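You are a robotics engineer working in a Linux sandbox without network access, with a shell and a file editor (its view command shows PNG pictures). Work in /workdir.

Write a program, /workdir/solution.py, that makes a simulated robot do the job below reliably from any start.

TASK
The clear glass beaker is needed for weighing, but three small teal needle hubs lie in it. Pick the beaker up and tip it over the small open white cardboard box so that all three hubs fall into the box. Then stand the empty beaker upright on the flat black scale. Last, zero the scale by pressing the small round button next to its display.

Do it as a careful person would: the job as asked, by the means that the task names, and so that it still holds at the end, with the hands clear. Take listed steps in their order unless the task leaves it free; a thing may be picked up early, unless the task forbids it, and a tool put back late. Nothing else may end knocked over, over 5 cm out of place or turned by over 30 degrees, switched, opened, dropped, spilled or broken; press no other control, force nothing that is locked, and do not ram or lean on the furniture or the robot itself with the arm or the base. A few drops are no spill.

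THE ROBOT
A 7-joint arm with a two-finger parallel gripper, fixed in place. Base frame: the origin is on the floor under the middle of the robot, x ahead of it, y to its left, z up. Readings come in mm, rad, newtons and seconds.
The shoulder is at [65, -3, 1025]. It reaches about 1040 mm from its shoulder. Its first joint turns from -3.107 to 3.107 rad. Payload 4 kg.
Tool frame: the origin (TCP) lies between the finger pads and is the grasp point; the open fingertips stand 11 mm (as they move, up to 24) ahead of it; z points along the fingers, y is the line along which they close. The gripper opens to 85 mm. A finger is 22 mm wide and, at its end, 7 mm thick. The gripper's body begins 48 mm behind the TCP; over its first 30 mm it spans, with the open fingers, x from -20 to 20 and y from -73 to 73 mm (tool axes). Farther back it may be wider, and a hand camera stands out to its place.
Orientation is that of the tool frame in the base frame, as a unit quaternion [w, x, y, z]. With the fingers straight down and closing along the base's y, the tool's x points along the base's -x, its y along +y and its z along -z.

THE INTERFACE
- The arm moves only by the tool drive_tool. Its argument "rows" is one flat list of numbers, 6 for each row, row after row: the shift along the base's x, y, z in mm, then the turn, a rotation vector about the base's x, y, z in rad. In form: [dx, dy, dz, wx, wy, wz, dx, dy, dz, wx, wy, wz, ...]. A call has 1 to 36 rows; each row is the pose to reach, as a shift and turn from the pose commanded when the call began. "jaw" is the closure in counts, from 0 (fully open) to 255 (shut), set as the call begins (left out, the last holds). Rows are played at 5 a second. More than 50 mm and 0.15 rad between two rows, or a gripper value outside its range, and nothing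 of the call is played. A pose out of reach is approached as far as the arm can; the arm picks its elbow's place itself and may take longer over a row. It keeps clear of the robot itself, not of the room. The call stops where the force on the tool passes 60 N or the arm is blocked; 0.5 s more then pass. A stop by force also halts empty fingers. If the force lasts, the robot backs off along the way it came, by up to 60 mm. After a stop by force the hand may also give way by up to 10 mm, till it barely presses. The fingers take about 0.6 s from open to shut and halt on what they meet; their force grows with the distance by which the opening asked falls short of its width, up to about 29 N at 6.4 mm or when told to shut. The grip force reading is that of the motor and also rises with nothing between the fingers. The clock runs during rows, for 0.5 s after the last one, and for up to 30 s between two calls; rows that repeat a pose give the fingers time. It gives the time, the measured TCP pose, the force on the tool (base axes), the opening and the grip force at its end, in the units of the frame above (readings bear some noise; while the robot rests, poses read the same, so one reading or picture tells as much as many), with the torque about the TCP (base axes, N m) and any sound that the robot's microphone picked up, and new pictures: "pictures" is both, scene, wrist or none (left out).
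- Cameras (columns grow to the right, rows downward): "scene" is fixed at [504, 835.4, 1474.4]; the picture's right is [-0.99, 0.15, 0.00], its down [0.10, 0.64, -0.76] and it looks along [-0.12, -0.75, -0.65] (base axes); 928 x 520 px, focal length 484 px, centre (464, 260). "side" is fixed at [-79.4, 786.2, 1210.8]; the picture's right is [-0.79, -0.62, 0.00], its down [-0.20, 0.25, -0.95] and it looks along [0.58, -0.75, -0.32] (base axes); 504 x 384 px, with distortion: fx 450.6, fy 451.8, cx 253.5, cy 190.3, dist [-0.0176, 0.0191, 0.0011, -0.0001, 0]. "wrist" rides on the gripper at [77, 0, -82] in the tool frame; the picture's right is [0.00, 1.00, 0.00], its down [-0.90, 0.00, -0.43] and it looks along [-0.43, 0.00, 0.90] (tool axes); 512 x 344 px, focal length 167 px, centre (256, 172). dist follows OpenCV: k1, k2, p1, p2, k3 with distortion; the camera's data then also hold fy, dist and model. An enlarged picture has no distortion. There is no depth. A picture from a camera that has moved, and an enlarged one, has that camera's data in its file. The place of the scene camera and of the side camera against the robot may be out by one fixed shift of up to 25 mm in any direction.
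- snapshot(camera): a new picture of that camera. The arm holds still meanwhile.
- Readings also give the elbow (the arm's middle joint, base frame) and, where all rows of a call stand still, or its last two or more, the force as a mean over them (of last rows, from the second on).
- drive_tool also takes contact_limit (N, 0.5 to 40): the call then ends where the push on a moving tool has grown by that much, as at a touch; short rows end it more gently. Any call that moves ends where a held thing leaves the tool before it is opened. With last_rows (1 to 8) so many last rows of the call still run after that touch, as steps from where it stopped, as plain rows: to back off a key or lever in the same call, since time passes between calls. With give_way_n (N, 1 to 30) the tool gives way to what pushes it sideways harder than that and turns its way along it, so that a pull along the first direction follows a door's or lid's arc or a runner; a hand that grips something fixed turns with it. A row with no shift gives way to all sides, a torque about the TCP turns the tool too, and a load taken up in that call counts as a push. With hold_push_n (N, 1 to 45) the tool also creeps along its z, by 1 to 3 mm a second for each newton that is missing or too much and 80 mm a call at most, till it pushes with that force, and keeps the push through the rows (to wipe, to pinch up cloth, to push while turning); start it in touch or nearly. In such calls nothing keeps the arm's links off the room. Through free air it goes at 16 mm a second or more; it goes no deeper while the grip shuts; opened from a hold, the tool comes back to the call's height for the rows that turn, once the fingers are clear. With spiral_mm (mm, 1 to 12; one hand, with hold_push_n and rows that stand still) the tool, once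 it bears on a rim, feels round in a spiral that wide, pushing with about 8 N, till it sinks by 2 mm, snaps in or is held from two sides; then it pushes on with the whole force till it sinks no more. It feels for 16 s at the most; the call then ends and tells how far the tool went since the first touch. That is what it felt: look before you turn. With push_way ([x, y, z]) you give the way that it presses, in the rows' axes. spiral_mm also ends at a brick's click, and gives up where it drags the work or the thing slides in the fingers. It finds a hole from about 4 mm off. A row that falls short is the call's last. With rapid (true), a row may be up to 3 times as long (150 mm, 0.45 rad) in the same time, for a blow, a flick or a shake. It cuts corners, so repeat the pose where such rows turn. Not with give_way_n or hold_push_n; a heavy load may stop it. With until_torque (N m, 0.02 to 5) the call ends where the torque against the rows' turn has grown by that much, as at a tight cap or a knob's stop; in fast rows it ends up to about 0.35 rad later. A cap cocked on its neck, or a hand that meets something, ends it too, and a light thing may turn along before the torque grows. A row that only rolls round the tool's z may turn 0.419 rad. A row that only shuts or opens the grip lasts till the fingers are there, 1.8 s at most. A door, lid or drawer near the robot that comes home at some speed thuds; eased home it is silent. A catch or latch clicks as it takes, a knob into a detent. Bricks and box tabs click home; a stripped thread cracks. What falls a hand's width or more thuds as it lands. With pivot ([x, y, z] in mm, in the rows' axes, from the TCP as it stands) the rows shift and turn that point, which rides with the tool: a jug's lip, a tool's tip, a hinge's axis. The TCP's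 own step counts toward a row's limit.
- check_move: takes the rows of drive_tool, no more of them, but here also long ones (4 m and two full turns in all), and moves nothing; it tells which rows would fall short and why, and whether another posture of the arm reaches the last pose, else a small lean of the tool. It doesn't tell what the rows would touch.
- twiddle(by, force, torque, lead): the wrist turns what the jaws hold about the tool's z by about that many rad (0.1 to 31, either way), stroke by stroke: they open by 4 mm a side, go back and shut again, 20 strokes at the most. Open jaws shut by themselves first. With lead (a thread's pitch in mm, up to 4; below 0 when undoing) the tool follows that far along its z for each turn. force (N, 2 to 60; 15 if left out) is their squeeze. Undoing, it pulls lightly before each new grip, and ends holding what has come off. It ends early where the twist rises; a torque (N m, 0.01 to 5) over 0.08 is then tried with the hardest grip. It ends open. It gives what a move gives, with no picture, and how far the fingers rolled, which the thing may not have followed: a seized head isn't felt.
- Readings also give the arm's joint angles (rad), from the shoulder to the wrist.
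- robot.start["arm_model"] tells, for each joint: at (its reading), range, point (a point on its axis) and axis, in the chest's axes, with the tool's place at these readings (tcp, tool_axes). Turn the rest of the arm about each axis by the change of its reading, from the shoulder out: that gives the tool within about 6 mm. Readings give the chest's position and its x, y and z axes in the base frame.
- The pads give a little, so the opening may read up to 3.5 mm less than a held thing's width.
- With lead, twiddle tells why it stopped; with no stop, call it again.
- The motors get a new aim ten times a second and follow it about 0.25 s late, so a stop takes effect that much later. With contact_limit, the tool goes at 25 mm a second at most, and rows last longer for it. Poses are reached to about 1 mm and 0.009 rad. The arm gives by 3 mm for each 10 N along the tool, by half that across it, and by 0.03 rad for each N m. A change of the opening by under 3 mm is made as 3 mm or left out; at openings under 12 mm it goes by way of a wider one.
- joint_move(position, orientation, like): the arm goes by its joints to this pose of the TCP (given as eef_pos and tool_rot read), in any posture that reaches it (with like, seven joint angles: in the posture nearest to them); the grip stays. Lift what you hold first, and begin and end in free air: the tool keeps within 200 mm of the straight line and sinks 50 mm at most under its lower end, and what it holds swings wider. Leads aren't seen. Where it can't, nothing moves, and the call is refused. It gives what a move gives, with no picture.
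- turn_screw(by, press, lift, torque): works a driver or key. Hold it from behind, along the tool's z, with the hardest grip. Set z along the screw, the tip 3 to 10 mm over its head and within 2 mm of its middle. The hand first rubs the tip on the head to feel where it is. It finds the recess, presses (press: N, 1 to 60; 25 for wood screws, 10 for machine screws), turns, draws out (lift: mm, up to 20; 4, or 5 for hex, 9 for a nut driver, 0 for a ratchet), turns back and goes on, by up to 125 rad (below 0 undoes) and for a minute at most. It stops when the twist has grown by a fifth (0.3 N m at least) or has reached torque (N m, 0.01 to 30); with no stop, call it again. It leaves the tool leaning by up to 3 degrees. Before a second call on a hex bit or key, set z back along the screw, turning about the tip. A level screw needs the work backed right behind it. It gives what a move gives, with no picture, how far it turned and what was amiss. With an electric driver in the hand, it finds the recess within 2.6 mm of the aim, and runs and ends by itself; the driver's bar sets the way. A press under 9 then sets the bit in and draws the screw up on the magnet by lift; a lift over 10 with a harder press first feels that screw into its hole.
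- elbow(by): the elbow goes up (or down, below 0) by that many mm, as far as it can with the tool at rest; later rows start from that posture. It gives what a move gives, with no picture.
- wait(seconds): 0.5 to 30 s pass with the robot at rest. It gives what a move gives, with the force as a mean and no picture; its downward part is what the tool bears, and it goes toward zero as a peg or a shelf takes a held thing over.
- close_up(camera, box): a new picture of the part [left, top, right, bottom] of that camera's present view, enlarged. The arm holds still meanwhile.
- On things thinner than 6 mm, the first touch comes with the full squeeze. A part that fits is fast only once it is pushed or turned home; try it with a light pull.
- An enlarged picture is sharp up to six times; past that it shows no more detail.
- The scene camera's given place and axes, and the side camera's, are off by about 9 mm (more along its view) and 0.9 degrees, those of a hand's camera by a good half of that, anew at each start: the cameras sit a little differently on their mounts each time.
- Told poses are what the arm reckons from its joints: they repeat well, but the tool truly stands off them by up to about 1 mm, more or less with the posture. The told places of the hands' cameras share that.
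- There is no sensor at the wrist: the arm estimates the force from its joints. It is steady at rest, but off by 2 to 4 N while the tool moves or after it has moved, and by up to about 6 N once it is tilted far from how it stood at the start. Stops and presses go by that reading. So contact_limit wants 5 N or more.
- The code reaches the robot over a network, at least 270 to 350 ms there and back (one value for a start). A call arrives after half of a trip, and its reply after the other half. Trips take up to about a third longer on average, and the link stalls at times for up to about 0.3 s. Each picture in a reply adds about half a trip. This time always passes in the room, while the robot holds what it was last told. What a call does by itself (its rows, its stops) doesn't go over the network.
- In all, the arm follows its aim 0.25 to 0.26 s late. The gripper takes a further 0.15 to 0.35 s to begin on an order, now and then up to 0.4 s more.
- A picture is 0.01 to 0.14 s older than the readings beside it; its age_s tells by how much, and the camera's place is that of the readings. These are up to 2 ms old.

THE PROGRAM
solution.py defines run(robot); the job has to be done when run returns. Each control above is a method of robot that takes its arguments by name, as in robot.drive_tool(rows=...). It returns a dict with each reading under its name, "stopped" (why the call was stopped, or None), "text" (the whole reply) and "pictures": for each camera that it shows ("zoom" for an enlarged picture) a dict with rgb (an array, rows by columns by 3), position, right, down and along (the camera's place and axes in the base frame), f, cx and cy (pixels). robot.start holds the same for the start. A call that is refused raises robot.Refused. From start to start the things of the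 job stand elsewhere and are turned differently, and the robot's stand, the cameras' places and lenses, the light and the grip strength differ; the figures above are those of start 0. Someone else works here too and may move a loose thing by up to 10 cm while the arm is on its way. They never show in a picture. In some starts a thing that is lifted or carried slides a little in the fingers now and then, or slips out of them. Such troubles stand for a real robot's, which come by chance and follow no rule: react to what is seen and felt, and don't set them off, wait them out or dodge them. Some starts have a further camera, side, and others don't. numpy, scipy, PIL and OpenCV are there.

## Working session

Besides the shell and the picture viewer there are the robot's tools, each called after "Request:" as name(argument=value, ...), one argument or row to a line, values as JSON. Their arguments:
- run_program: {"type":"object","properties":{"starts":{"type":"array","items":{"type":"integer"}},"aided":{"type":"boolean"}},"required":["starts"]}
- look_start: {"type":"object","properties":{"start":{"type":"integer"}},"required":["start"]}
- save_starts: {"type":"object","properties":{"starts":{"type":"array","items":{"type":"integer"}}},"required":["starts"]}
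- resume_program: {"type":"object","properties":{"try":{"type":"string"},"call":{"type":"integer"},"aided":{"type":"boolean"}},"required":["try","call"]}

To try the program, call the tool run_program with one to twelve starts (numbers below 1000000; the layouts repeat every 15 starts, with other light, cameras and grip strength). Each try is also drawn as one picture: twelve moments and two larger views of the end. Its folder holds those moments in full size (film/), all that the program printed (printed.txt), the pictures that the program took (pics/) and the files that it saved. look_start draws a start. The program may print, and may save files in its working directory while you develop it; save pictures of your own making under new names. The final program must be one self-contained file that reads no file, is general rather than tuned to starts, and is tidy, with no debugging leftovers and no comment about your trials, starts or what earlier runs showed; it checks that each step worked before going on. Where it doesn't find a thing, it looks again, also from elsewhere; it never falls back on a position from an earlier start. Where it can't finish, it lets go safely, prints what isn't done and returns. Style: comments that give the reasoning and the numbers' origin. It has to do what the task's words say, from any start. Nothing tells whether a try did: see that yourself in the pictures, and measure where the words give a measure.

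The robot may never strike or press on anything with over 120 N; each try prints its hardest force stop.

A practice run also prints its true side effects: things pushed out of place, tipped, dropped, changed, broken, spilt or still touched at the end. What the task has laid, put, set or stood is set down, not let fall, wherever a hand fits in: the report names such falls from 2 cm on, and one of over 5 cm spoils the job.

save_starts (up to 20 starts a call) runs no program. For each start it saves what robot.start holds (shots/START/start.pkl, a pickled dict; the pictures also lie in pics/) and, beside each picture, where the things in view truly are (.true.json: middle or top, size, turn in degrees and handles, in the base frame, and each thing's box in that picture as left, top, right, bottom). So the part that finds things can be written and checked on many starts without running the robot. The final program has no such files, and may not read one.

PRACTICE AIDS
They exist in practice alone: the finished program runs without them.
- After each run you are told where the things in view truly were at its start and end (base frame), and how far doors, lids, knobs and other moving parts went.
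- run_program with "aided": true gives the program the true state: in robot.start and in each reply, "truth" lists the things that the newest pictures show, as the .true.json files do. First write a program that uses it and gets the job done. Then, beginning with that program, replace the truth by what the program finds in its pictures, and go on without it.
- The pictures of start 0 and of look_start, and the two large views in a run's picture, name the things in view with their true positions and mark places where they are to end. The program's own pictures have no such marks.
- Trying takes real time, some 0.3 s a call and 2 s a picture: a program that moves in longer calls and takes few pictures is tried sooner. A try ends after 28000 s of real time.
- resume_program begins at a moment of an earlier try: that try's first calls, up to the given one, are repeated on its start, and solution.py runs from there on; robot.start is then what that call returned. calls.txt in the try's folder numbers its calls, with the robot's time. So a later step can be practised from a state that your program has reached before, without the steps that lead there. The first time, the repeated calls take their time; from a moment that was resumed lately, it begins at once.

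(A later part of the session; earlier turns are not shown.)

View /tmp/m0.png

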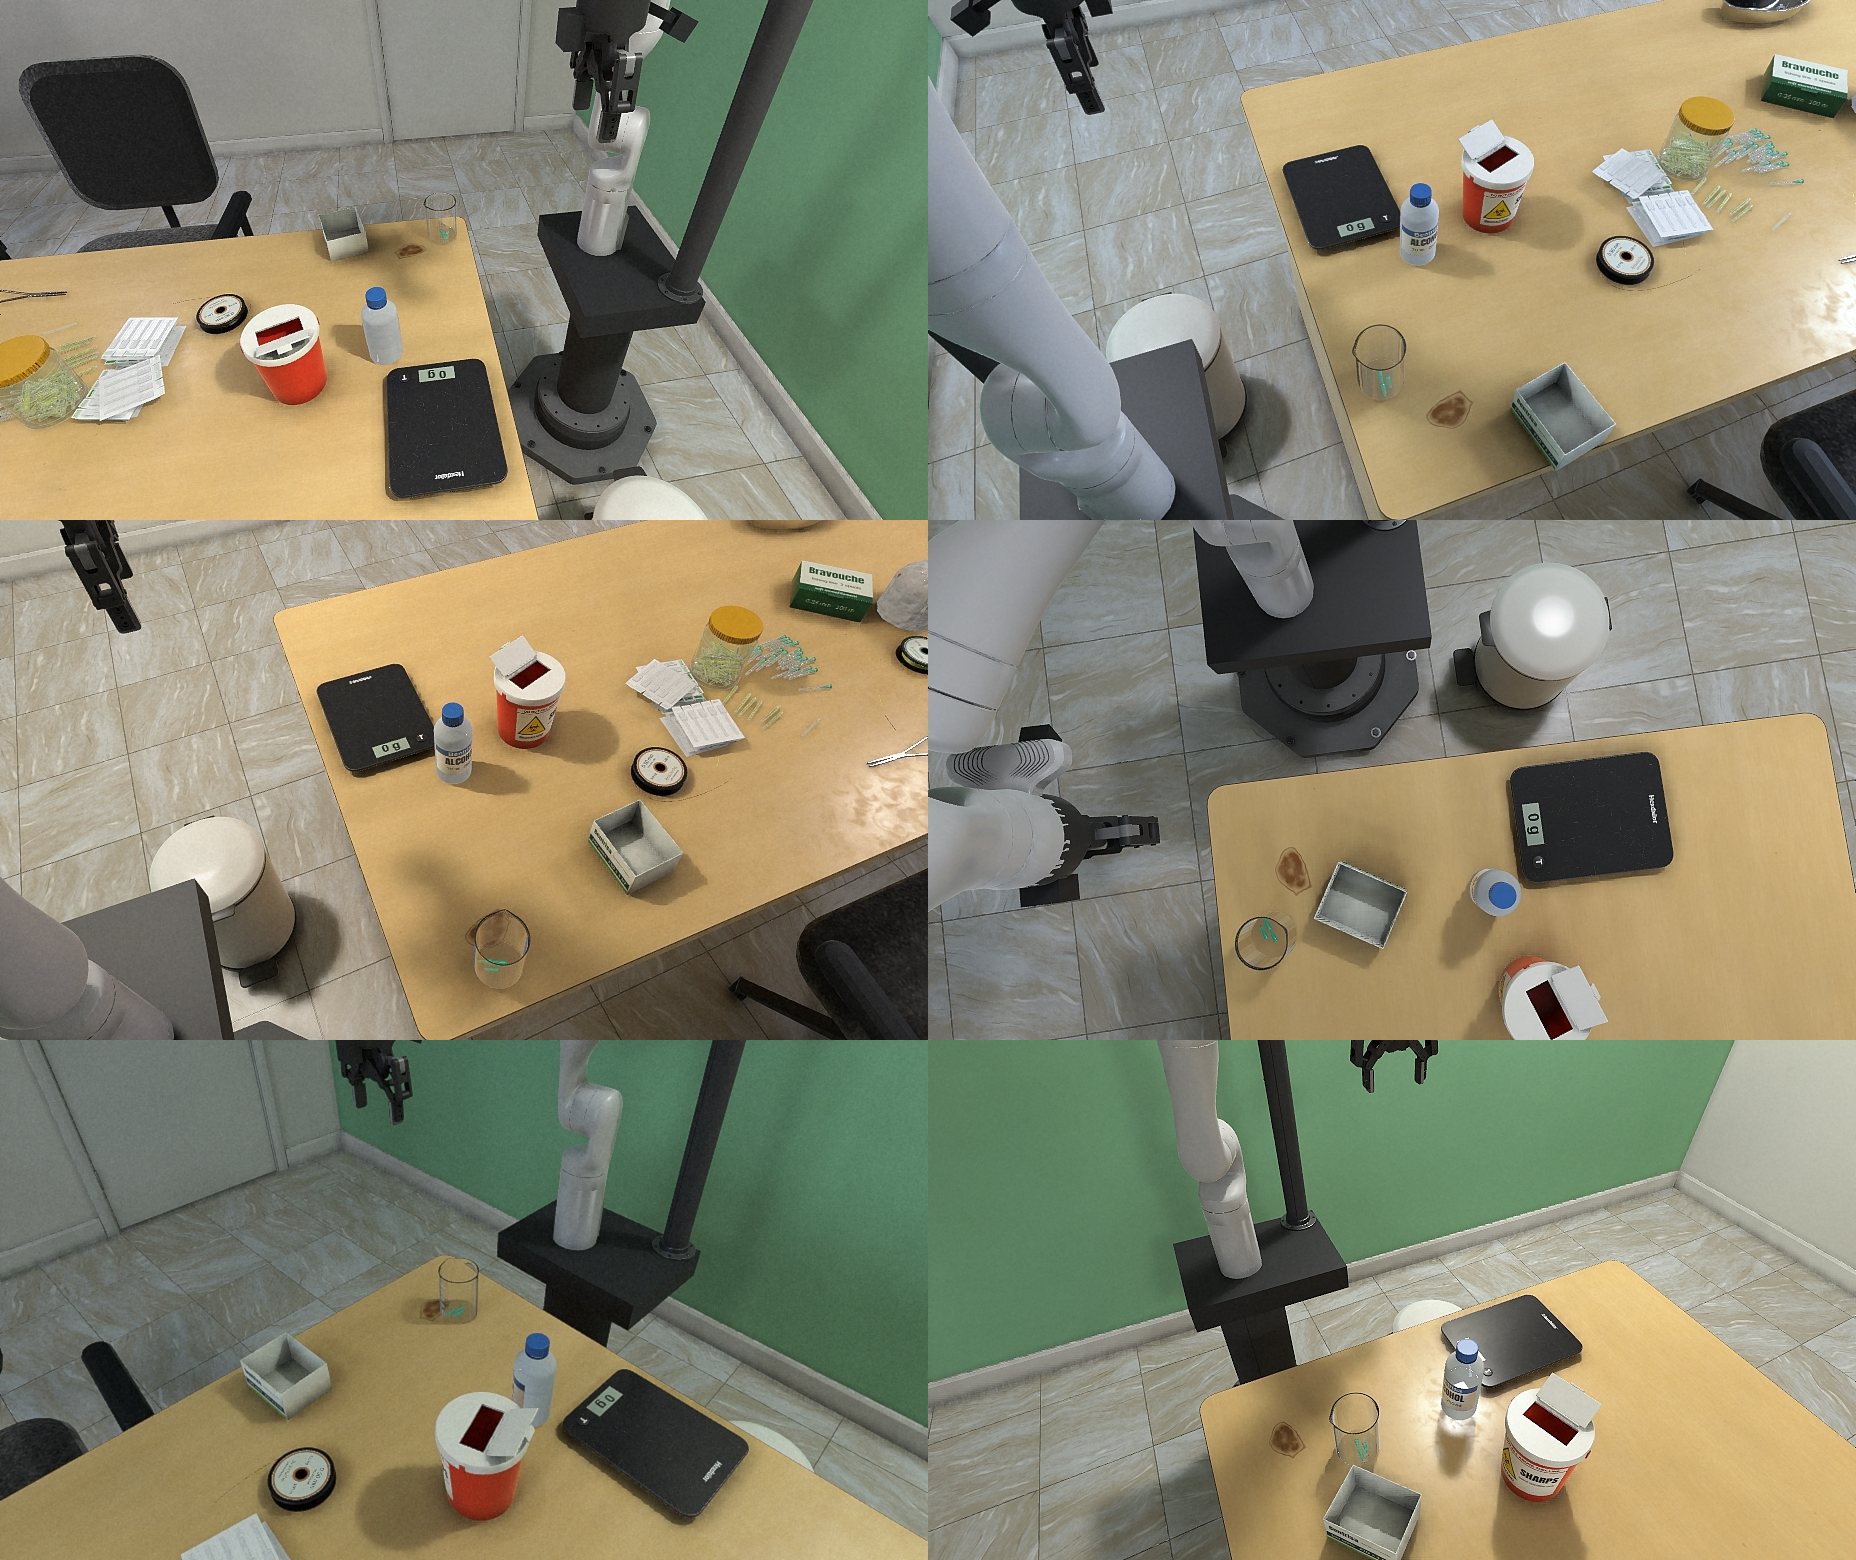

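View /tmp/m6.png

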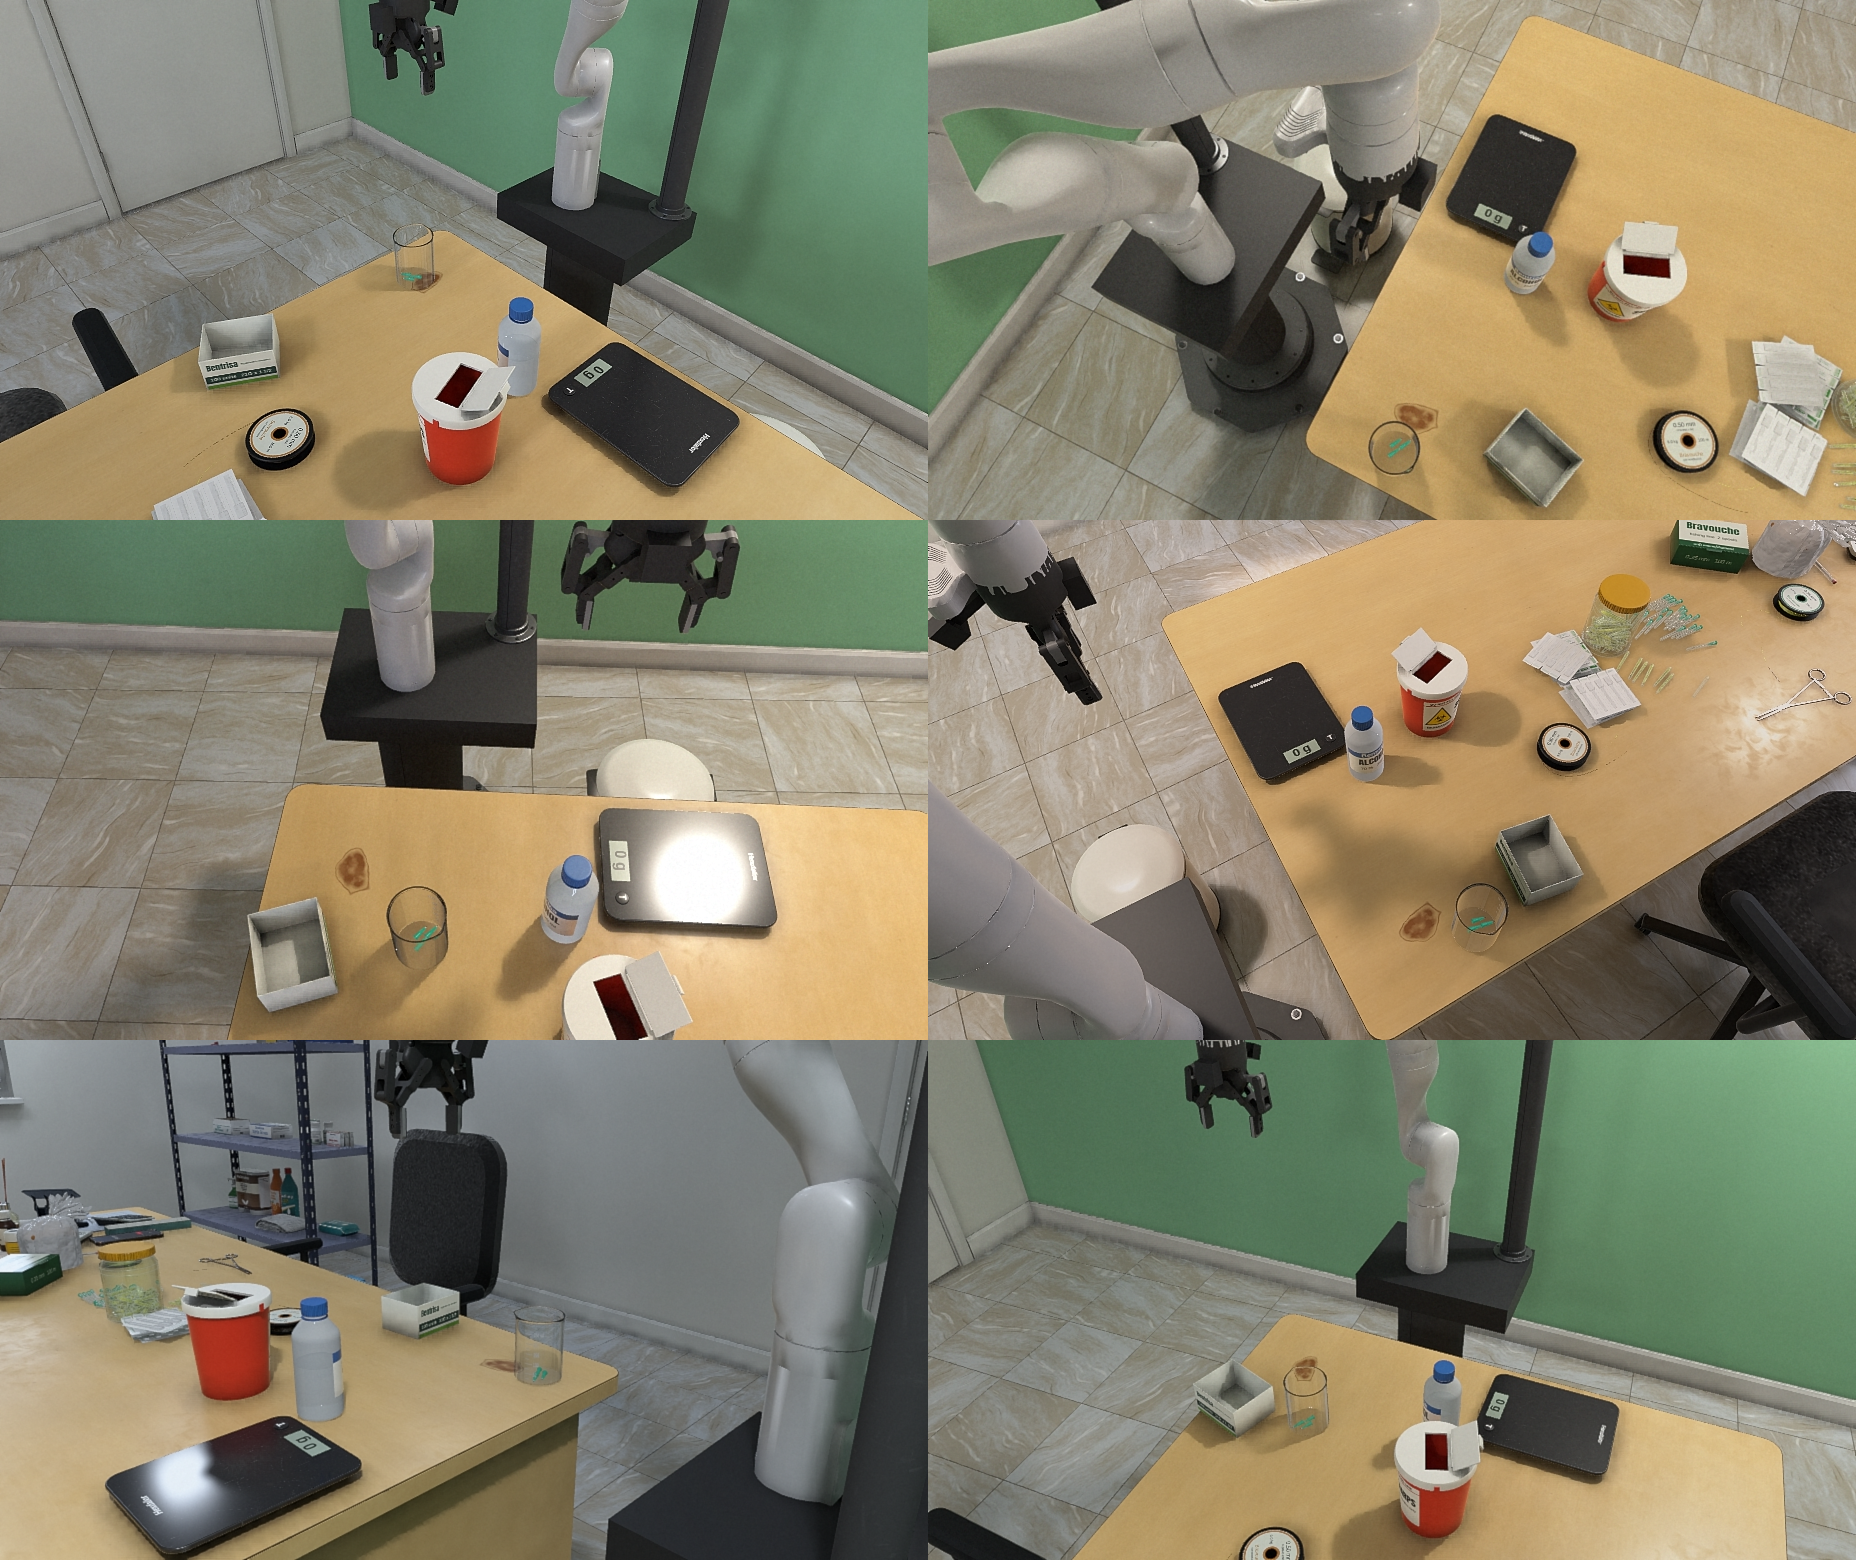

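View /tmp/m12.png

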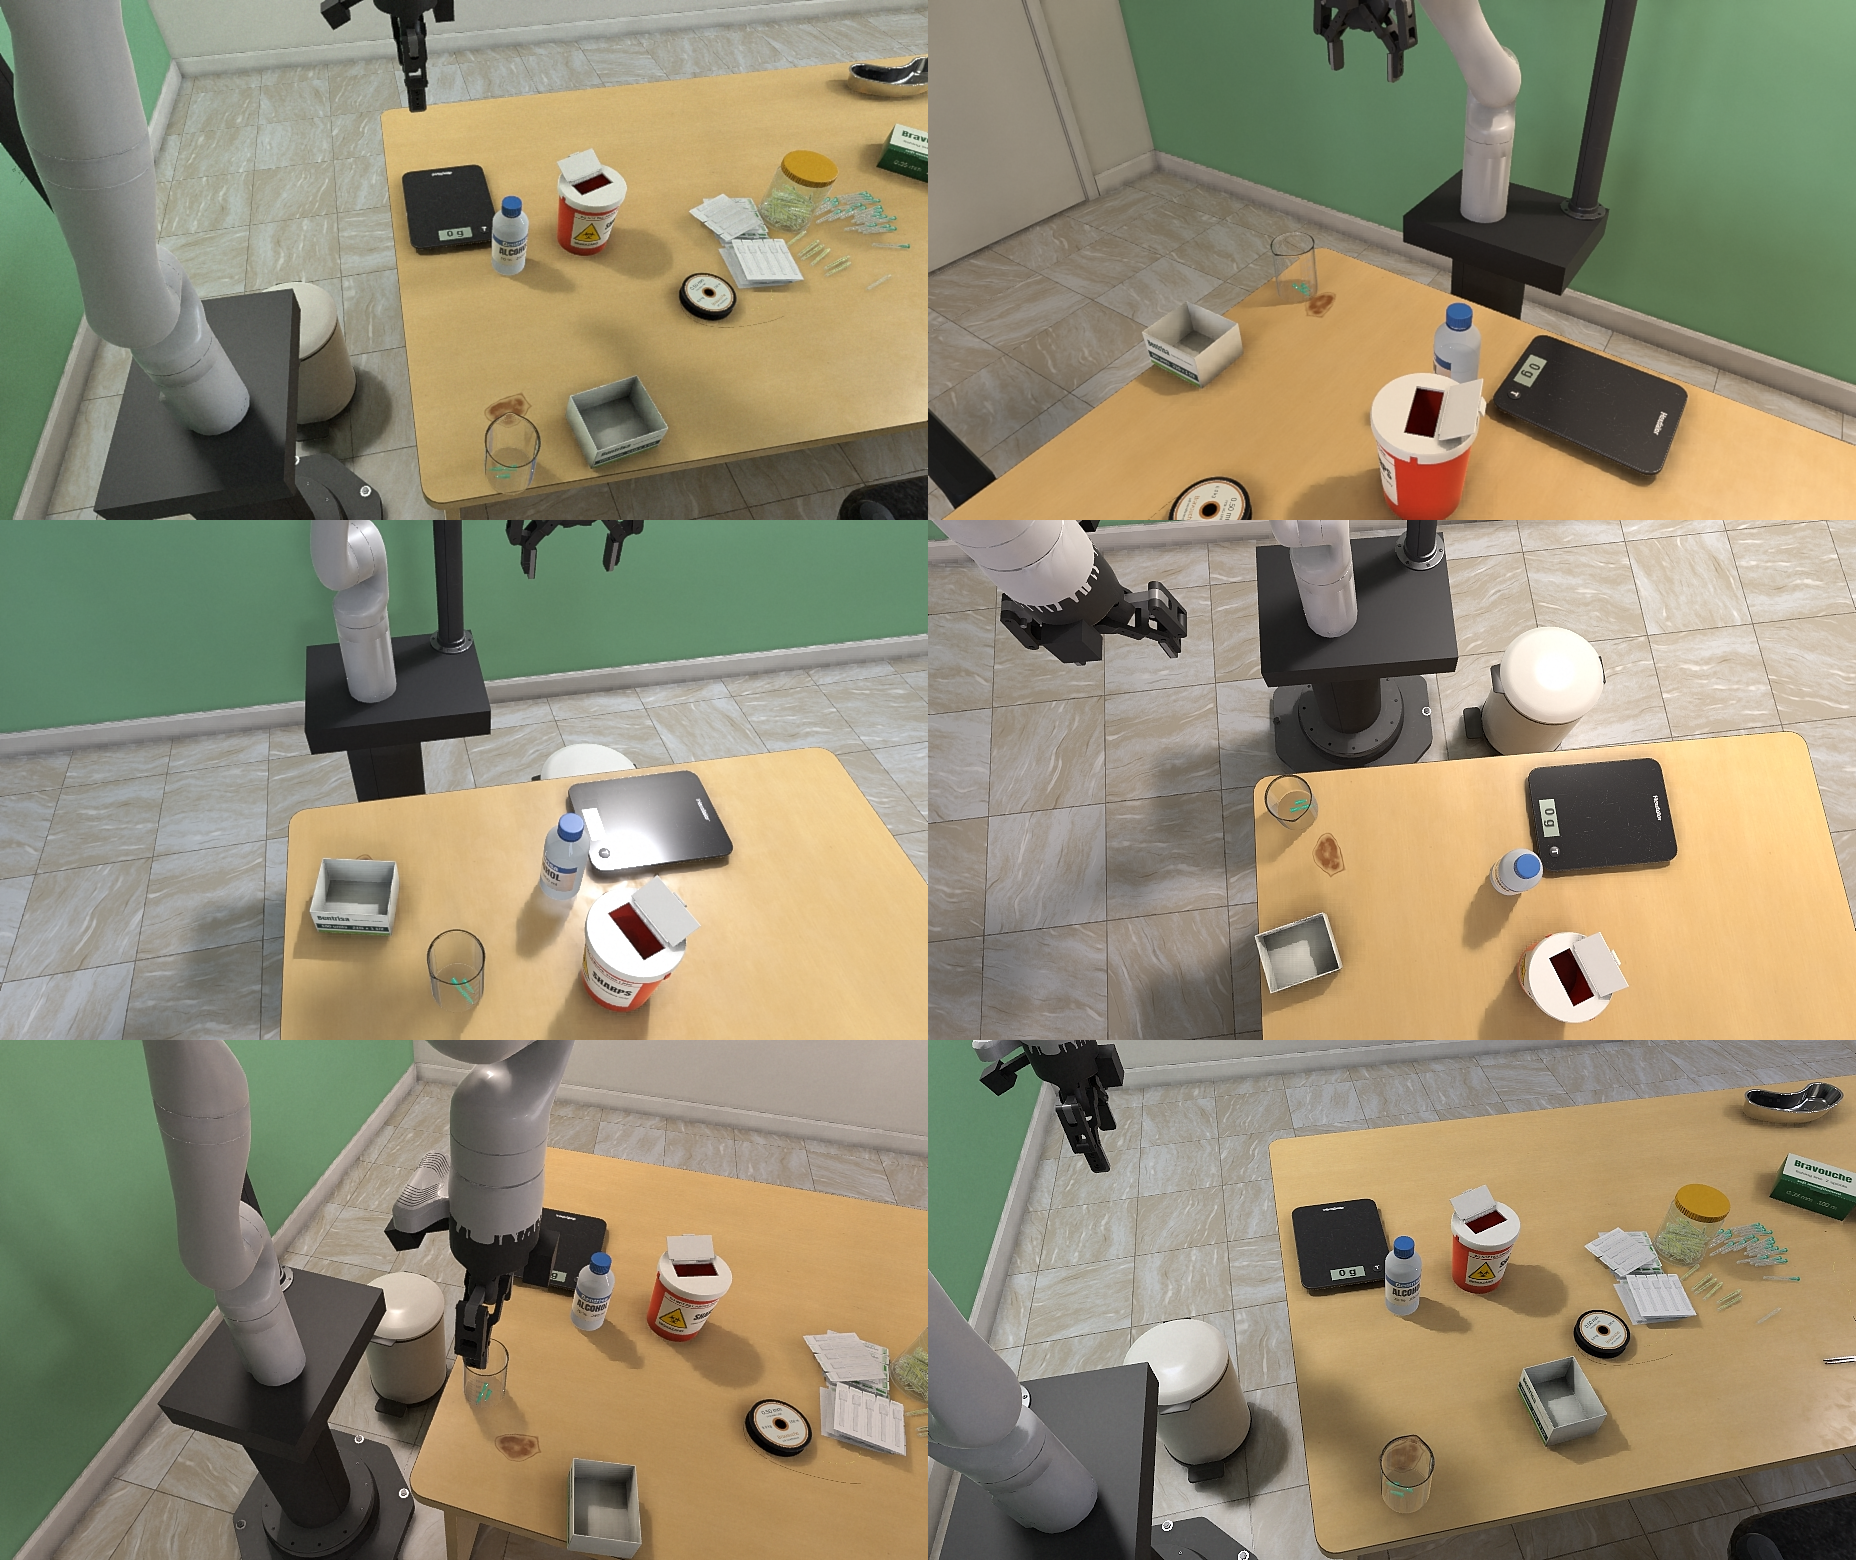

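```bash
mkdir -p /workdir/dev; cd /workdir; cat > dev/base0.py <<'EOF'
import numpy as np, cv2, pickle, time
from scipy.spatial.transform import Rotation as Rot

def quat_R(q): return Rot.from_quat([q[1],q[2],q[3],q[0]]).as_matrix()
def R_quat(R):
    x,y,z,w=Rot.from_matrix(R).as_quat(); return [float(w),float(x),float(y),float(z)]
def Rz(a): return Rot.from_euler('z',a,degrees=True).as_matrix()
def Ry(a): return Rot.from_euler('y',a,degrees=True).as_matrix()
def tool_R(heading,lean):
    # lean 0: fingers down, camera on the heading side
    return Rz(heading)@Ry(-lean)@np.diag([1.,-1,-1])
class Arm:
    def __init__(s,robot):
        s.r=robot; s.last=robot.start; s.log=[]
    @property
    def p(s): return np.array(s.last['eef_pos'],float)
    @property
    def R(s): return quat_R(s.last['tool_rot'])
    def rows(s,poses,step=40,turn=0.12):
        p0,R0=s.p,s.R; out=[]; pa,Ra=p0,R0
        for p,R in poses:
            p=np.array(p,float); w=Rot.from_matrix(R@Ra.T).as_rotvec()
            n=max(1,int(np.ceil(max(np.linalg.norm(p-pa)/step,np.linalg.norm(w)/turn))))
            for i in range(1,n+1):
                out.append((pa+(p-pa)*i/n,Rot.from_rotvec(w*i/n).as_matrix()@Ra))
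            pa,Ra=p,R
        return out
    def go(s,poses,step=40,turn=0.12,**kw):
        out=s.rows(poses,step,turn)
        while out:
            part,out=out[:24],out[24:]
            p0,R0=s.p,s.R
            rows=[float(v) for p,R in part for v in (*(p-p0),*Rot.from_matrix(R@R0.T).as_rotvec())]
            s.last=s.r.drive_tool(rows=rows,**kw)
            print('go',np.round(part[-1][0],1),'->',s.last['eef_pos'],'rot err',round(float(np.linalg.norm(Rot.from_matrix(s.R@part[-1][1].T).as_rotvec())),4),s.last['stopped'],s.last['joint angles'],s.last['wrist_force'],s.last['grip_width'],s.last['time'])
            if s.last['stopped']: print(s.last['text']); break
        return s.last
    def jmove(s,p,R,like=None):
        kw={} if like is None else dict(like=like)
        s.last=s.r.joint_move(position=[float(v) for v in p],orientation=R_quat(R),**kw)
        print('jmove',s.last['text'])
    def snap(s,cam='wrist',box=None):
        r=s.r.snapshot(camera=cam) if box is None else s.r.close_up(camera=cam,box=box)
        pic=r['pictures'][cam if box is None else 'zoom']
        s.log.append(dict(cam=cam,box=box,pic=pic,p=s.p,R=s.R,truth=r.get('truth'),width=s.last['grip_width']))
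        return r
    def save(s): pickle.dump(s.log,open('log.pkl','wb'))
EOF
cat dev/base0.py > solution.py; cat >> solution.py <<'EOF'
def run(robot):
    a=Arm(robot)
    print(robot.start.keys())
    a.jmove([480,0,1050],tool_R(0,0),like=[0,0.3,0,1.5,0,1.3,0])
    r=a.snap(); print(r.keys(), r['text'])
    r=a.snap('wrist',[128,86,384,258]); print(r['text'],{k:(v if k!='rgb' else v.shape) for k,v in r['pictures']['zoom'].items()})
    r=a.snap('wrist',[0,0,512,344]); print(r['text'],{k:(v if k!='rgb' else v.shape) for k,v in r['pictures']['zoom'].items()})
    r=a.snap('wrist',[200,100,300,200]); print(r['text'],{k:(v if k!='rgb' else v.shape) for k,v in r['pictures']['zoom'].items()})
    a.snap('side'); a.snap('scene')
    a.go([([480,0,1050],tool_R(0,25))])
    a.snap()
    a.go([([480,0,1000],tool_R(90,25))])
    a.snap()
    a.go([([414,-150,950],tool_R(90,60))])
    a.snap()
    print(robot.check_move(rows=[0,0,-100,0,0,0, 0,0,-100,0,1,0,-300,0,0,0,0,0]))
    a.go([([420,400,1000],tool_R(45,25))])
    a.snap()
    a.snap('scene');a.snap('side')
    a.save()
EOF
```

```text
(no output)
```

Request:
run_program(
  starts=[0],
  aided=true,
)

```text
start 0: the program ran to its end; ended at 25 s after 18 calls; force stops 0; side effects: none; picture: runs/002_start0/film.png
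truly, at the start (base frame, mm): lab beaker middle [414.0, -79.0, 797.0], turned -170.0 degrees; needle box middle [636.0, -83.0, 779.0], turned -76.0 degrees; kitchen scale pan top [465.0, 428.0, 768.0], turned 0.0 degrees; kitchen scale tare button middle [520.0, 324.0, 769.0], slid to -0.0 (shut 0.0, open 2.0); alcohol bottle cap middle [550.0, 250.0, 893.0], turned 10.0 degrees
truly, at the end (base frame, mm): lab beaker middle [414.0, -79.0, 797.0], turned -170.0 degrees; needle box middle [636.0, -83.0, 779.0], turned -76.0 degrees; broken needle hub middle [400.0, -71.0, 756.0], turned -170.0 degrees; kitchen scale pan top [465.0, 428.0, 768.0], turned 0.0 degrees; kitchen scale tare button middle [520.0, 324.0, 769.0], slid to -0.0 (shut 0.0, open 2.0); alcohol bottle cap middle [550.0, 250.0, 893.0], turned 10.0 degrees; kitchen scale middle [465.0, 410.0, 759.0], turned 0.0 degrees; alcohol bottle middle [550.0, 250.0, 824.0], turned 10.0 degrees; sharps bin flap middle [686.0, 328.0, 898.0], turned to 150.0 degrees (shut 0.0, open 150.0); sharps bin middle [700.0, 290.0, 817.0], turned 20.0 degrees
truly, parts that move: kitchen scale tare button slides from 0 (shut) to 2 (open) mm: -0 at the start, -0 to -0 on the way, -0 at the end; sharps bin flap turns from 0 (shut) to 150 (open) degrees: 150 at the start, 150 to 150 on the way, 150 at the end
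0013, -1.    , -0.0033]), 'down': array([-0.9028, -0.0025,  0.4301]), 'along': array([-0.4301,  0.0025, -0.9028]), 'f': 333.1, 'cx': 256.0, 'cy': 172.0, 'age_s': 0.026, 'rgb': (344, 512, 3)}
1.00 times; it has an f, cx and cy of its own {'position': array([ 557.2,   -0. , 1131.5]), 'right': array([ 0.0013, -1.    , -0.0033]), 'down': array([-0.9027, -0.0025,  0.4302]), 'along': array([-0.4302,  0.0025, -0.9027]), 'f': 166.6, 'cx': 256.0, 'cy': 172.0, 'age_s': 0.017, 'rgb': (344, 512, 3)}
3.44 times; it has an f, cx and cy of its own {'position': array([ 557.2,   -0. , 1131.5]), 'right': array([ 0.0013, -1.    , -0.0034]), 'down': array([-0.9027, -0.0025,  0.4303]), 'along': array([-0.4303,  0.0025, -0.9027]), 'f': 573.0, 'cx': 276.6, 'cy': 247.7, 'age_s': 0.025, 'rgb': (344, 512, 3)}
go [ 480.    0. 1050.] -> [480.3, -0.3, 1050.6] rot err 0.0073 None [0.016, -0.009, 0.016, 1.953, 0.007, 0.759, -0.009] [-2.5, -0.5, 1.6] 85.1 11.7
go [ 480.    0. 1000.] -> [480.6, 0.3, 999.4] rot err 0.0103 None [-0.298, 0.382, 0.009, 1.635, -0.436, 1.292, 2.044] [0.1, -1.1, -0.9] 85.1 15.8
go [ 414. -150.  950.] -> [413.5, -150.7, 950.4] rot err 0.0052 None [-0.876, 0.827, -0.009, 1.454, -0.599, 1.747, 2.615] [-0.2, -2.1, 0.4] 85.1 18.3
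{'stopped': None, 'text': 'every row is in reach', 'every row is in reach': '', 'truth': [{'name': 'lab beaker', 'centre': [414.0, -79.0, 797.0], 'size': [75.0, 71.0, 95.0], 'yaw': -170.0, 'tilt': 0, 'foot_top_z': [750.0, 845.0]}, {'name': 'needle box', 'centre': [636.0, -83.0, 779.0], 'size': [105.0, 85.0, 58.0], 'yaw': -76.0, 'tilt': 0, 'foot_top_z': [750.0, 808.0]}, {'name': 'broken needle hub', 'centre': [400.0, -71.0, 756.0], 'size': [8.0, 7.0, 20.0], 'yaw': -170.0, 'tilt': 97, 'foot_top_z': [752.0, 761.0]}, {'name': 'kitchen scale pan', 'top': [465.0, 428.0, 768.0], 'size': [146.0, 140.0], 'yaw': 0.0}, {'name': 'kitchen scale tare button', 'centre': [520.0, 324.0, 769.0], 'handles': [[520.0, 324.0, 771.0]], 'moves': 'slides', 'axis': [0.0, 0.0, -1.0], 'now': -0.0, 'shut_open': [0.0, 2.0]}, {'name': 'alcohol bottle cap', 'centre': [550.0, 250.0, 893.0], 'size': [33.0, 33.0, 16.0], 'yaw': 10.0, 'tilt': 0, 'foot_top_z': [885.0, 901.0]}, {'name': 'alcohol bottle', 'centre': [550.0, 250.0, 824.0], 'size': [60.0, 60.0, 148.0], 'yaw': 10.0, 'tilt': 0, 'foot_top_z': [750.0, 898.0]}], 'pictures': {}}
go [ 420.  400. 1000.] -> [421.1, 400.4, 999.8] rot err 0.0066 None [1.306, 0.344, 0.609, 1.749, -0.319, 0.693, 0.22] [-1.2, -2.1, 0.5] 85.1 23.4
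```

```bash
cd /workdir; ls runs/002_start0 runs/002_start0/*/; head -c 2500 runs/002_start0/printed.txt; cat runs/002_start0/calls.txt | cut -c1-150
cat > dev/mont.py <<'EOF'
import sys
from PIL import Image
def mont(files,cols,out,scale=1.0):
    ims=[Image.open(f).convert('RGB') for f in files]
    ims=[i.resize((int(i.width*scale),int(i.height*scale)),Image.LANCZOS) for i in ims]
    w=max(i.width for i in ims);h=max(i.height for i in ims)
    m=Image.new('RGB',(w*cols,h*((len(ims)+cols-1)//cols)))
    for k,i in enumerate(ims): m.paste(i,(w*(k%cols),h*(k//cols)))
    m.save(out)
if __name__=='__main__':
    mont(sys.argv[4:],int(sys.argv[2]),sys.argv[1],float(sys.argv[3]))
EOF
```

```text
runs/002_start0:
calls.txt
film
film.png
log.pkl
pics
printed.txt
solution.py

runs/002_start0/film/:
00_0s.png
01_7s.png
02_7s.png
03_10s.png
04_10s.png
05_16s.png
06_16s.png
07_23s.png
08_23s.png
09_24s.png
10_24s.png
11_25s.png

runs/002_start0/pics/:
000_scene.json
000_scene.png
000_side.json
000_side.png
000_wrist.json
000_wrist.png
003_wrist.json
003_wrist.png
004_zoom.json
004_zoom.png
005_zoom.json
005_zoom.png
006_zoom.json
006_zoom.png
007_side.json
007_side.png
008_scene.json
008_scene.png
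010_wrist.json
010_wrist.png
013_wrist.json
013_wrist.png
015_wrist.json
015_wrist.png
019_wrist.json
019_wrist.png
020_scene.json
020_scene.png
021_side.json
021_side.png
dict_keys(['stopped', 'text', 'time', 'eef_pos', 'tool_rot', 'wrist_force', 'wrist_torque', 'grip_width', 'finger_force', 'joint angles', 'elbow', 'chest position', 'chest axes', 'truth', 'pictures', 'arm_model'])
jmove time: 7.1
eef_pos: [479.5, 0.0, 1050.1]
tool_rot: [-0.002, 1.0, 0.001, 0.0]
wrist_force: [-0.7, -0.2, -0.6]
wrist_torque: [0.08, -0.05, 0.08]
grip_width: 85.1
finger_force: 0.2
joint angles: [0.016, 0.272, 0.03, 1.525, -0.012, 1.346, 0.016]
elbow: [172.8, -3.9, 1429.8]
chest position: [-0.0, -0.1, 1024.8]
chest axes: [[1.0, 0.0, 0.0], [0.0, 1.0, 0.0], [0.0, 0.0, 1.0]]
dict_keys(['stopped', 'text', 'taken', 'truth', 'pictures']) taken
2.00 times; it has an f, cx and cy of its own {'position': array([ 557.2,   -0. , 1131.6]), 'right': array([ 0.0013, -1.    , -0.0033]), 'down': array([-0.9028, -0.0025,  0.4301]), 'along': array([-0.4301,  0.0025, -0.9028]), 'f': 333.1, 'cx': 256.0, 'cy': 172.0, 'age_s': 0.026, 'rgb': (344, 512, 3)}
1.00 times; it has an f, cx and cy of its own {'position': array([ 557.2,   -0. , 1131.5]), 'right': array([ 0.0013, -1.    , -0.0033]), 'down': array([-0.9027, -0.0025,  0.4302]), 'along': array([-0.4302,  0.0025, -0.9027]), 'f': 166.6, 'cx': 256.0, 'cy': 172.0, 'age_s': 0.017, 'rgb': (344, 512, 3)}
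3.44 times; it has an f, cx and cy of its own {'position': array([ 557.2,   -0. , 1131.5]), 'right': array([ 0.0013, -1.    , -0.0034]), 'down': array([-0.9027, -0.0025,  0.4303]), 'along': array([-0.4303,  0.0025, -0.9027]), 'f': 573.0, 'cx': 276.6, 'cy': 247.7, 'age_s': 0.025, 'rgb': (344, 512, 3)}
go [ 480.    0. 1050.] -> [480.3, -0.3, 1050.6] rot err 0.0073 None [0.016, -0.009, 0.016, 1.953, 0.007, 0.759, -0.009] [-2.5, -0.5, 1.6] 85.1 11.7
go [ 480.    0. 1000.] -> [480.6, 0.3, 999.4] rot err 0.0103 None [-0.298, 0.382, 0.009, 1.635, -0.436, 1.292, 2.044] [0.1, -1.1, -0.9] 85.1 15.8
go [ 414. -150.  950.] -> [413.5, -150.7, 950.4] rot err 0.0052 None [-0.876, 0.827, -0.009, 1.454, -0.599, 1.747, 2.615] [-0.2, -2.1, 0.4] 85.1 18.3
{'stopped': None, 'text': 'every row is in reach', 'every row is in reach': '', 'truth': [{'name': 'lab beaker', 'centre': [414.0, -79.0, 797.0], 'size': [75.0, 71.0, 95.0], 'yaw': -170.0, 'tilt': 0, 'foot_top_z': [750.0, 845.0]}, {'name': 'needle box', 'centre': [636.0, -83.0, 779.0], 'size': [105.0, 85.0, 58.0], 'yaw': -76.0, 'tilt': 0, 'foot_top_z': [750.0, 808.0]}, {'name': 'broken needle hub', 'centre': [400.0, -71.0, 756.0], 'size': [8.0, 7.0, 20.0], 'yaw': -170.0, 'tilt': 97, 'foo1 7.1 s joint_move
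2 7.4 s snapshot
3 7.9 s close_up
4 8.4 s close_up
5 8.8 s close_up
6 9.4 s snapshot
7 9.9 s snapshot
8 11.7 s drive_tool
9 12.0 s snapshot
10 15.8 s drive_tool
11 16.2 s snapshot
12 18.3 s drive_tool
13 18.7 s snapshot
14 19.1 s check_move
15 23.4 s drive_tool
16 23.8 s snapshot
17 24.2 s snapshot
18 24.8 s snapshot
```

```bash
cd /workdir/runs/002_start0/pics; python3 ../../../dev/mont.py /tmp/a.png 3 1 003_wrist.png 004_zoom.png 010_wrist.png 013_wrist.png 015_wrist.png 019_wrist.png 007_side.png 021_side.png 006_zoom.png
```

```text
(no output)
```

View /tmp/a.png

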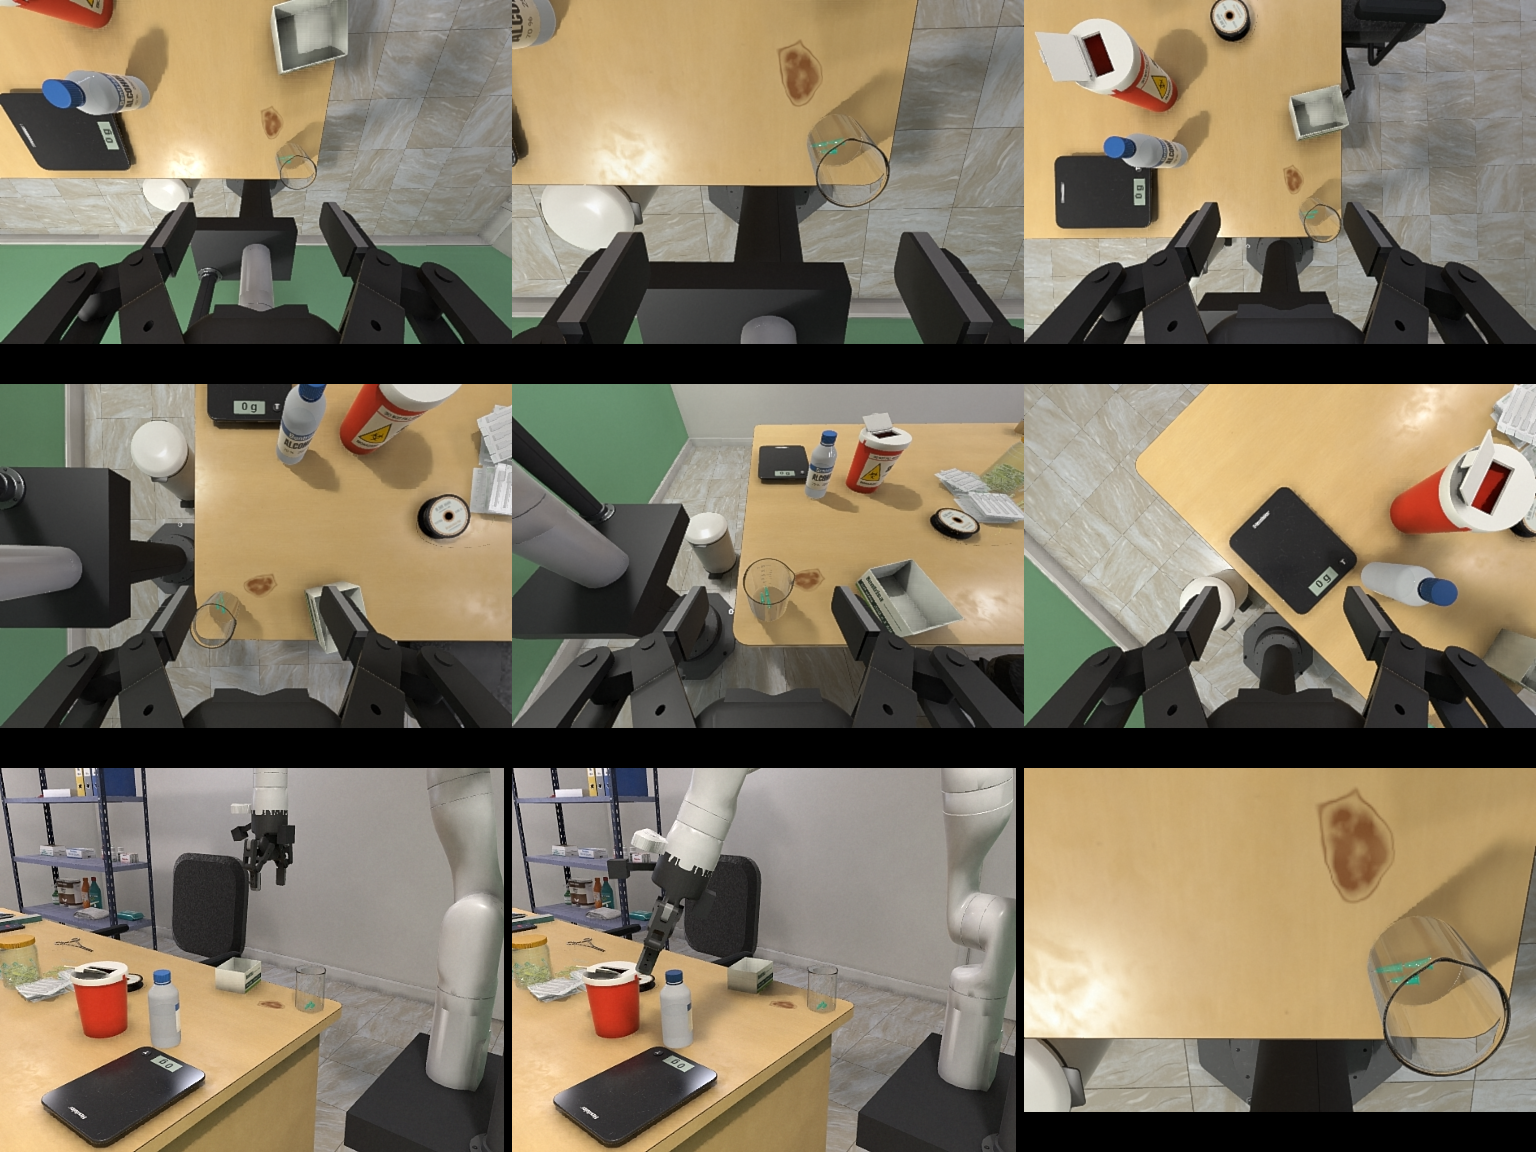

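```bash
cd /workdir; cat dev/base0.py > solution.py; cat >> solution.py <<'EOF'
def proj(pic,P):
    d=np.asarray(P,float)-pic['position']; z=d@pic['along']
    return np.stack([pic['cx']+pic['f']*(d@pic['right'])/z,pic['cy']+pic['f']*(d@pic['down'])/z],-1)
def run(robot):
    a=Arm(robot)
    T={t['name']:t for t in robot.start['truth']}
    side=robot.start['pictures']['side']
    for hd in (38,-52):
        a.jmove([450,150,1000],tool_R(hd,0),like=[0,0.3,0,1.5,0,1.3,0])
        c=proj(side,[450,150,1120]); a.snap('side',[int(c[0]-105),int(c[1]-80),int(c[0]+105),int(c[1]+80)])
    a.go([(a.p,a.R)]*4,jaw=255)
    a.snap('side',[int(c[0]-105),int(c[1]-80),int(c[0]+105),int(c[1]+80)]); a.snap()
    a.go([(a.p,a.R)]*4,jaw=0)
    b=np.array(T['lab beaker']['centre']); g=np.array([b[0],b[1],750+65.])
    R=tool_R(80,65); z=R[:,2]
    a.go([(g-z*70+[0,0,120],R)])
    a.go([(g-z*70,R)]); a.snap()
    a.go([(g,R)],contact_limit=8); a.snap()
    a.go([(g,R)]*5,jaw=255); print(a.last['text']); a.snap()
    a.go([(g+[0,0,30],R)]); r=a.snap(); print(r['truth'][0])
    # pour toward +x
    bx=np.array(T['needle box']['centre'])
    d=np.array([np.cos(np.radians(20)),np.sin(np.radians(20)),0]); ax=np.cross([0,0,1],d)
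    lip_local=np.array([0,0,30.])+35*d
    def pose(th,lipz):
        Q=Rot.from_rotvec(ax*np.radians(th)).as_matrix()
        return np.array([bx[0],bx[1],lipz])-d*15-Q@lip_local,Q@R
    a.go([(g+[0,0,90],R),pose(0,925)]); a.snap()
    for th,lz in ((30,910),(60,870),(80,840),(90,830),(100,825),(110,825),(120,825),(130,825)):
        a.go([pose(th,lz)],turn=0.06); r=a.snap(); print(th,[(t['name'],t['centre'],t['tilt']) for t in r['truth'] if 'hub' in t['name'] or 'beaker' in t['name']])
    a.snap('scene');a.snap('side')
    a.go([pose(90,835),pose(60,870),pose(30,910),pose(0,925)]); a.snap()
    pan=np.array(T['kitchen scale pan']['top'])
    R2=tool_R(45,65)
    a.go([(a.p+[0,0,100],R),(pan+[0,0,220],R2)]); a.snap()
    a.go([(pan+[0,0,80],R2)]); a.snap()
    a.go([(pan+[0,0,60],R2)],step=2,contact_limit=6); print(a.last['text']); a.snap()
    a.go([(a.p,a.R)]*5,jaw=0); a.snap()
    a.go([(a.p-R2[:,2]*80,R2)]); a.snap()
    bt=np.array(T['kitchen scale tare button']['handles'][0])
    R3=tool_R(45,15)
    a.go([(a.p+[0,0,80],R2),(bt+[0,0,170],R3)],jaw=255); a.snap()
    a.snap('scene');a.snap('side')
    a.save()
EOF
```

```text
(no output)
```

Request:
run_program(
  starts=[0],
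  aided=true,
)

```text
start 0: the program ran to its end; ended at 78 s after 53 calls; force stops 0; side effects: none; picture: runs/003_start0/film.png
truly, at the start (base frame, mm): lab beaker middle [414.0, -79.0, 797.0], turned -170.0 degrees; needle box middle [636.0, -83.0, 779.0], turned -76.0 degrees; kitchen scale pan top [465.0, 428.0, 768.0], turned 0.0 degrees; kitchen scale tare button middle [520.0, 324.0, 769.0], slid to -0.0 (shut 0.0, open 2.0); alcohol bottle cap middle [550.0, 250.0, 893.0], turned 10.0 degrees
truly, at the end (base frame, mm): lab beaker middle [465.0, 427.0, 815.0], turned 155.0 degrees; needle box middle [636.0, -83.0, 779.0], turned -76.0 degrees; kitchen scale pan top [465.0, 428.0, 768.0], turned 0.0 degrees; kitchen scale tare button middle [520.0, 324.0, 769.0], slid to -0.0 (shut 0.0, open 2.0); alcohol bottle cap middle [550.0, 250.0, 893.0], turned 10.0 degrees; alcohol bottle middle [550.0, 250.0, 824.0], turned 10.0 degrees; sharps bin flap middle [686.0, 328.0, 898.0], turned to 150.0 degrees (shut 0.0, open 150.0); kitchen scale middle [465.0, 410.0, 759.0], turned 0.0 degrees; sharps bin middle [700.0, 290.0, 817.0], turned 20.0 degrees; fishing line spool middle [865.0, 112.0, 760.0], turned 30.0 degrees
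truly, parts that move: kitchen scale tare button slides from 0 (shut) to 2 (open) mm: -0 at the start, -0 to -0 on the way, -0 at the end; sharps bin flap turns from 0 (shut) to 150 (open) degrees: 150 at the start, 150 to 150 on the way, 150 at the end
 needle hub', [535.0, -101.0, 838.0], 69), ('broken needle hub', [537.0, -111.0, 840.0], 90), ('broken needle hub', [540.0, -114.0, 836.0], 80)]
go [ 589.  -100.1  895. ] -> [579.7, -102.3, 882.8] rot err 1.1124 None [-0.576, 1.353, -0.681, 0.469, 0.016, 2.053, 0.948] [1.2, -1.9, -1.7] 70.4 56.7
go [465. 428. 988.] -> [464.3, 428.6, 988.4] rot err 0.0026 None [0.019, 0.897, -1.283, 2.25, -0.648, -1.075, 1.098] [-3.3, -2.2, -1.3] 70.4 62.9
go [465. 428. 848.] -> [465.5, 427.9, 847.4] rot err 0.0012 None [0.136, 1.29, -1.031, 2.286, -0.246, -1.356, 1.018] [-2.5, -1.4, -0.9] 70.4 64.9
go [465. 428. 828.] -> [465.0, 428.7, 833.0] rot err 0.0038 stopped in row 10: the force on the tool changed by as much as was asked; the commanded pose now lies on the row's line, as far along as the tool got [0.148, 1.323, -0.998, 2.278, -0.204, -1.374, 1.004] [-2.7, -1.4, 0.1] 70.4 68.6
time: 68.6
eef_pos: [465.0, 428.7, 833.0]
tool_rot: [-0.207, 0.778, 0.323, 0.497]
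wrist_force: [-2.7, -1.4, 0.1]
wrist_torque: [-0.16, 0.0, -0.1]
grip_width: 70.4
finger_force: 28.9
joint angles: [0.148, 1.323, -0.998, 2.278, -0.204, -1.374, 1.004]
elbow: [463.0, 51.8, 1133.2]
joints allow a turn about the tool's z of: [5.236, -5.236]
chest position: [-0.0, -0.1, 1024.8]
chest axes: [[1.0, 0.0, 0.0], [0.0, 1.0, 0.0], [0.0, 0.0, 1.0]]
stopped in row 10: the force on the tool changed by as much as was asked; the commanded pose now lies on the row's line, as far along as the tool got
time: 68.6
eef_pos: [465.0, 428.7, 833.0]
tool_rot: [-0.207, 0.778, 0.323, 0.497]
wrist_force: [-2.7, -1.4, 0.1]
wrist_torque: [-0.16, 0.0, -0.1]
grip_width: 70.4
finger_force: 28.9
joint angles: [0.148, 1.323, -0.998, 2.278, -0.204, -1.374, 1.004]
elbow: [463.0, 51.8, 1133.2]
joints allow a turn about the tool's z of: [5.236, -5.236]
chest position: [-0.0, -0.1, 1024.8]
chest axes: [[1.0, 0.0, 0.0], [0.0, 1.0, 0.0], [0.0, 0.0, 1.0]]
stopped in row 10: the force on the tool changed by as much as was asked; the commanded pose now lies on the row's line, as far along as the tool got
go [465.  428.7 833. ] -> [465.1, 427.7, 832.8] rot err 0.0028 None [0.147, 1.323, -0.997, 2.281, -0.202, -1.374, 1.002] [-2.0, 0.0, -0.4] 85.1 71.3
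go [413.8 376.4 866.6] -> [413.7, 376.2, 867.4] rot err 0.0059 None [0.155, 1.265, -1.045, 2.525, -0.274, -1.592, 0.942] [-2.0, -2.0, 0.1] 85.1 73.2
go [520. 324. 941.] -> [520.2, 324.6, 940.5] rot err 0.0063 None [-0.087, 0.995, -1.445, 1.524, -2.009, -1.274, 2.527] [-0.1, 0.0, -0.7] 0.0 76.7
```

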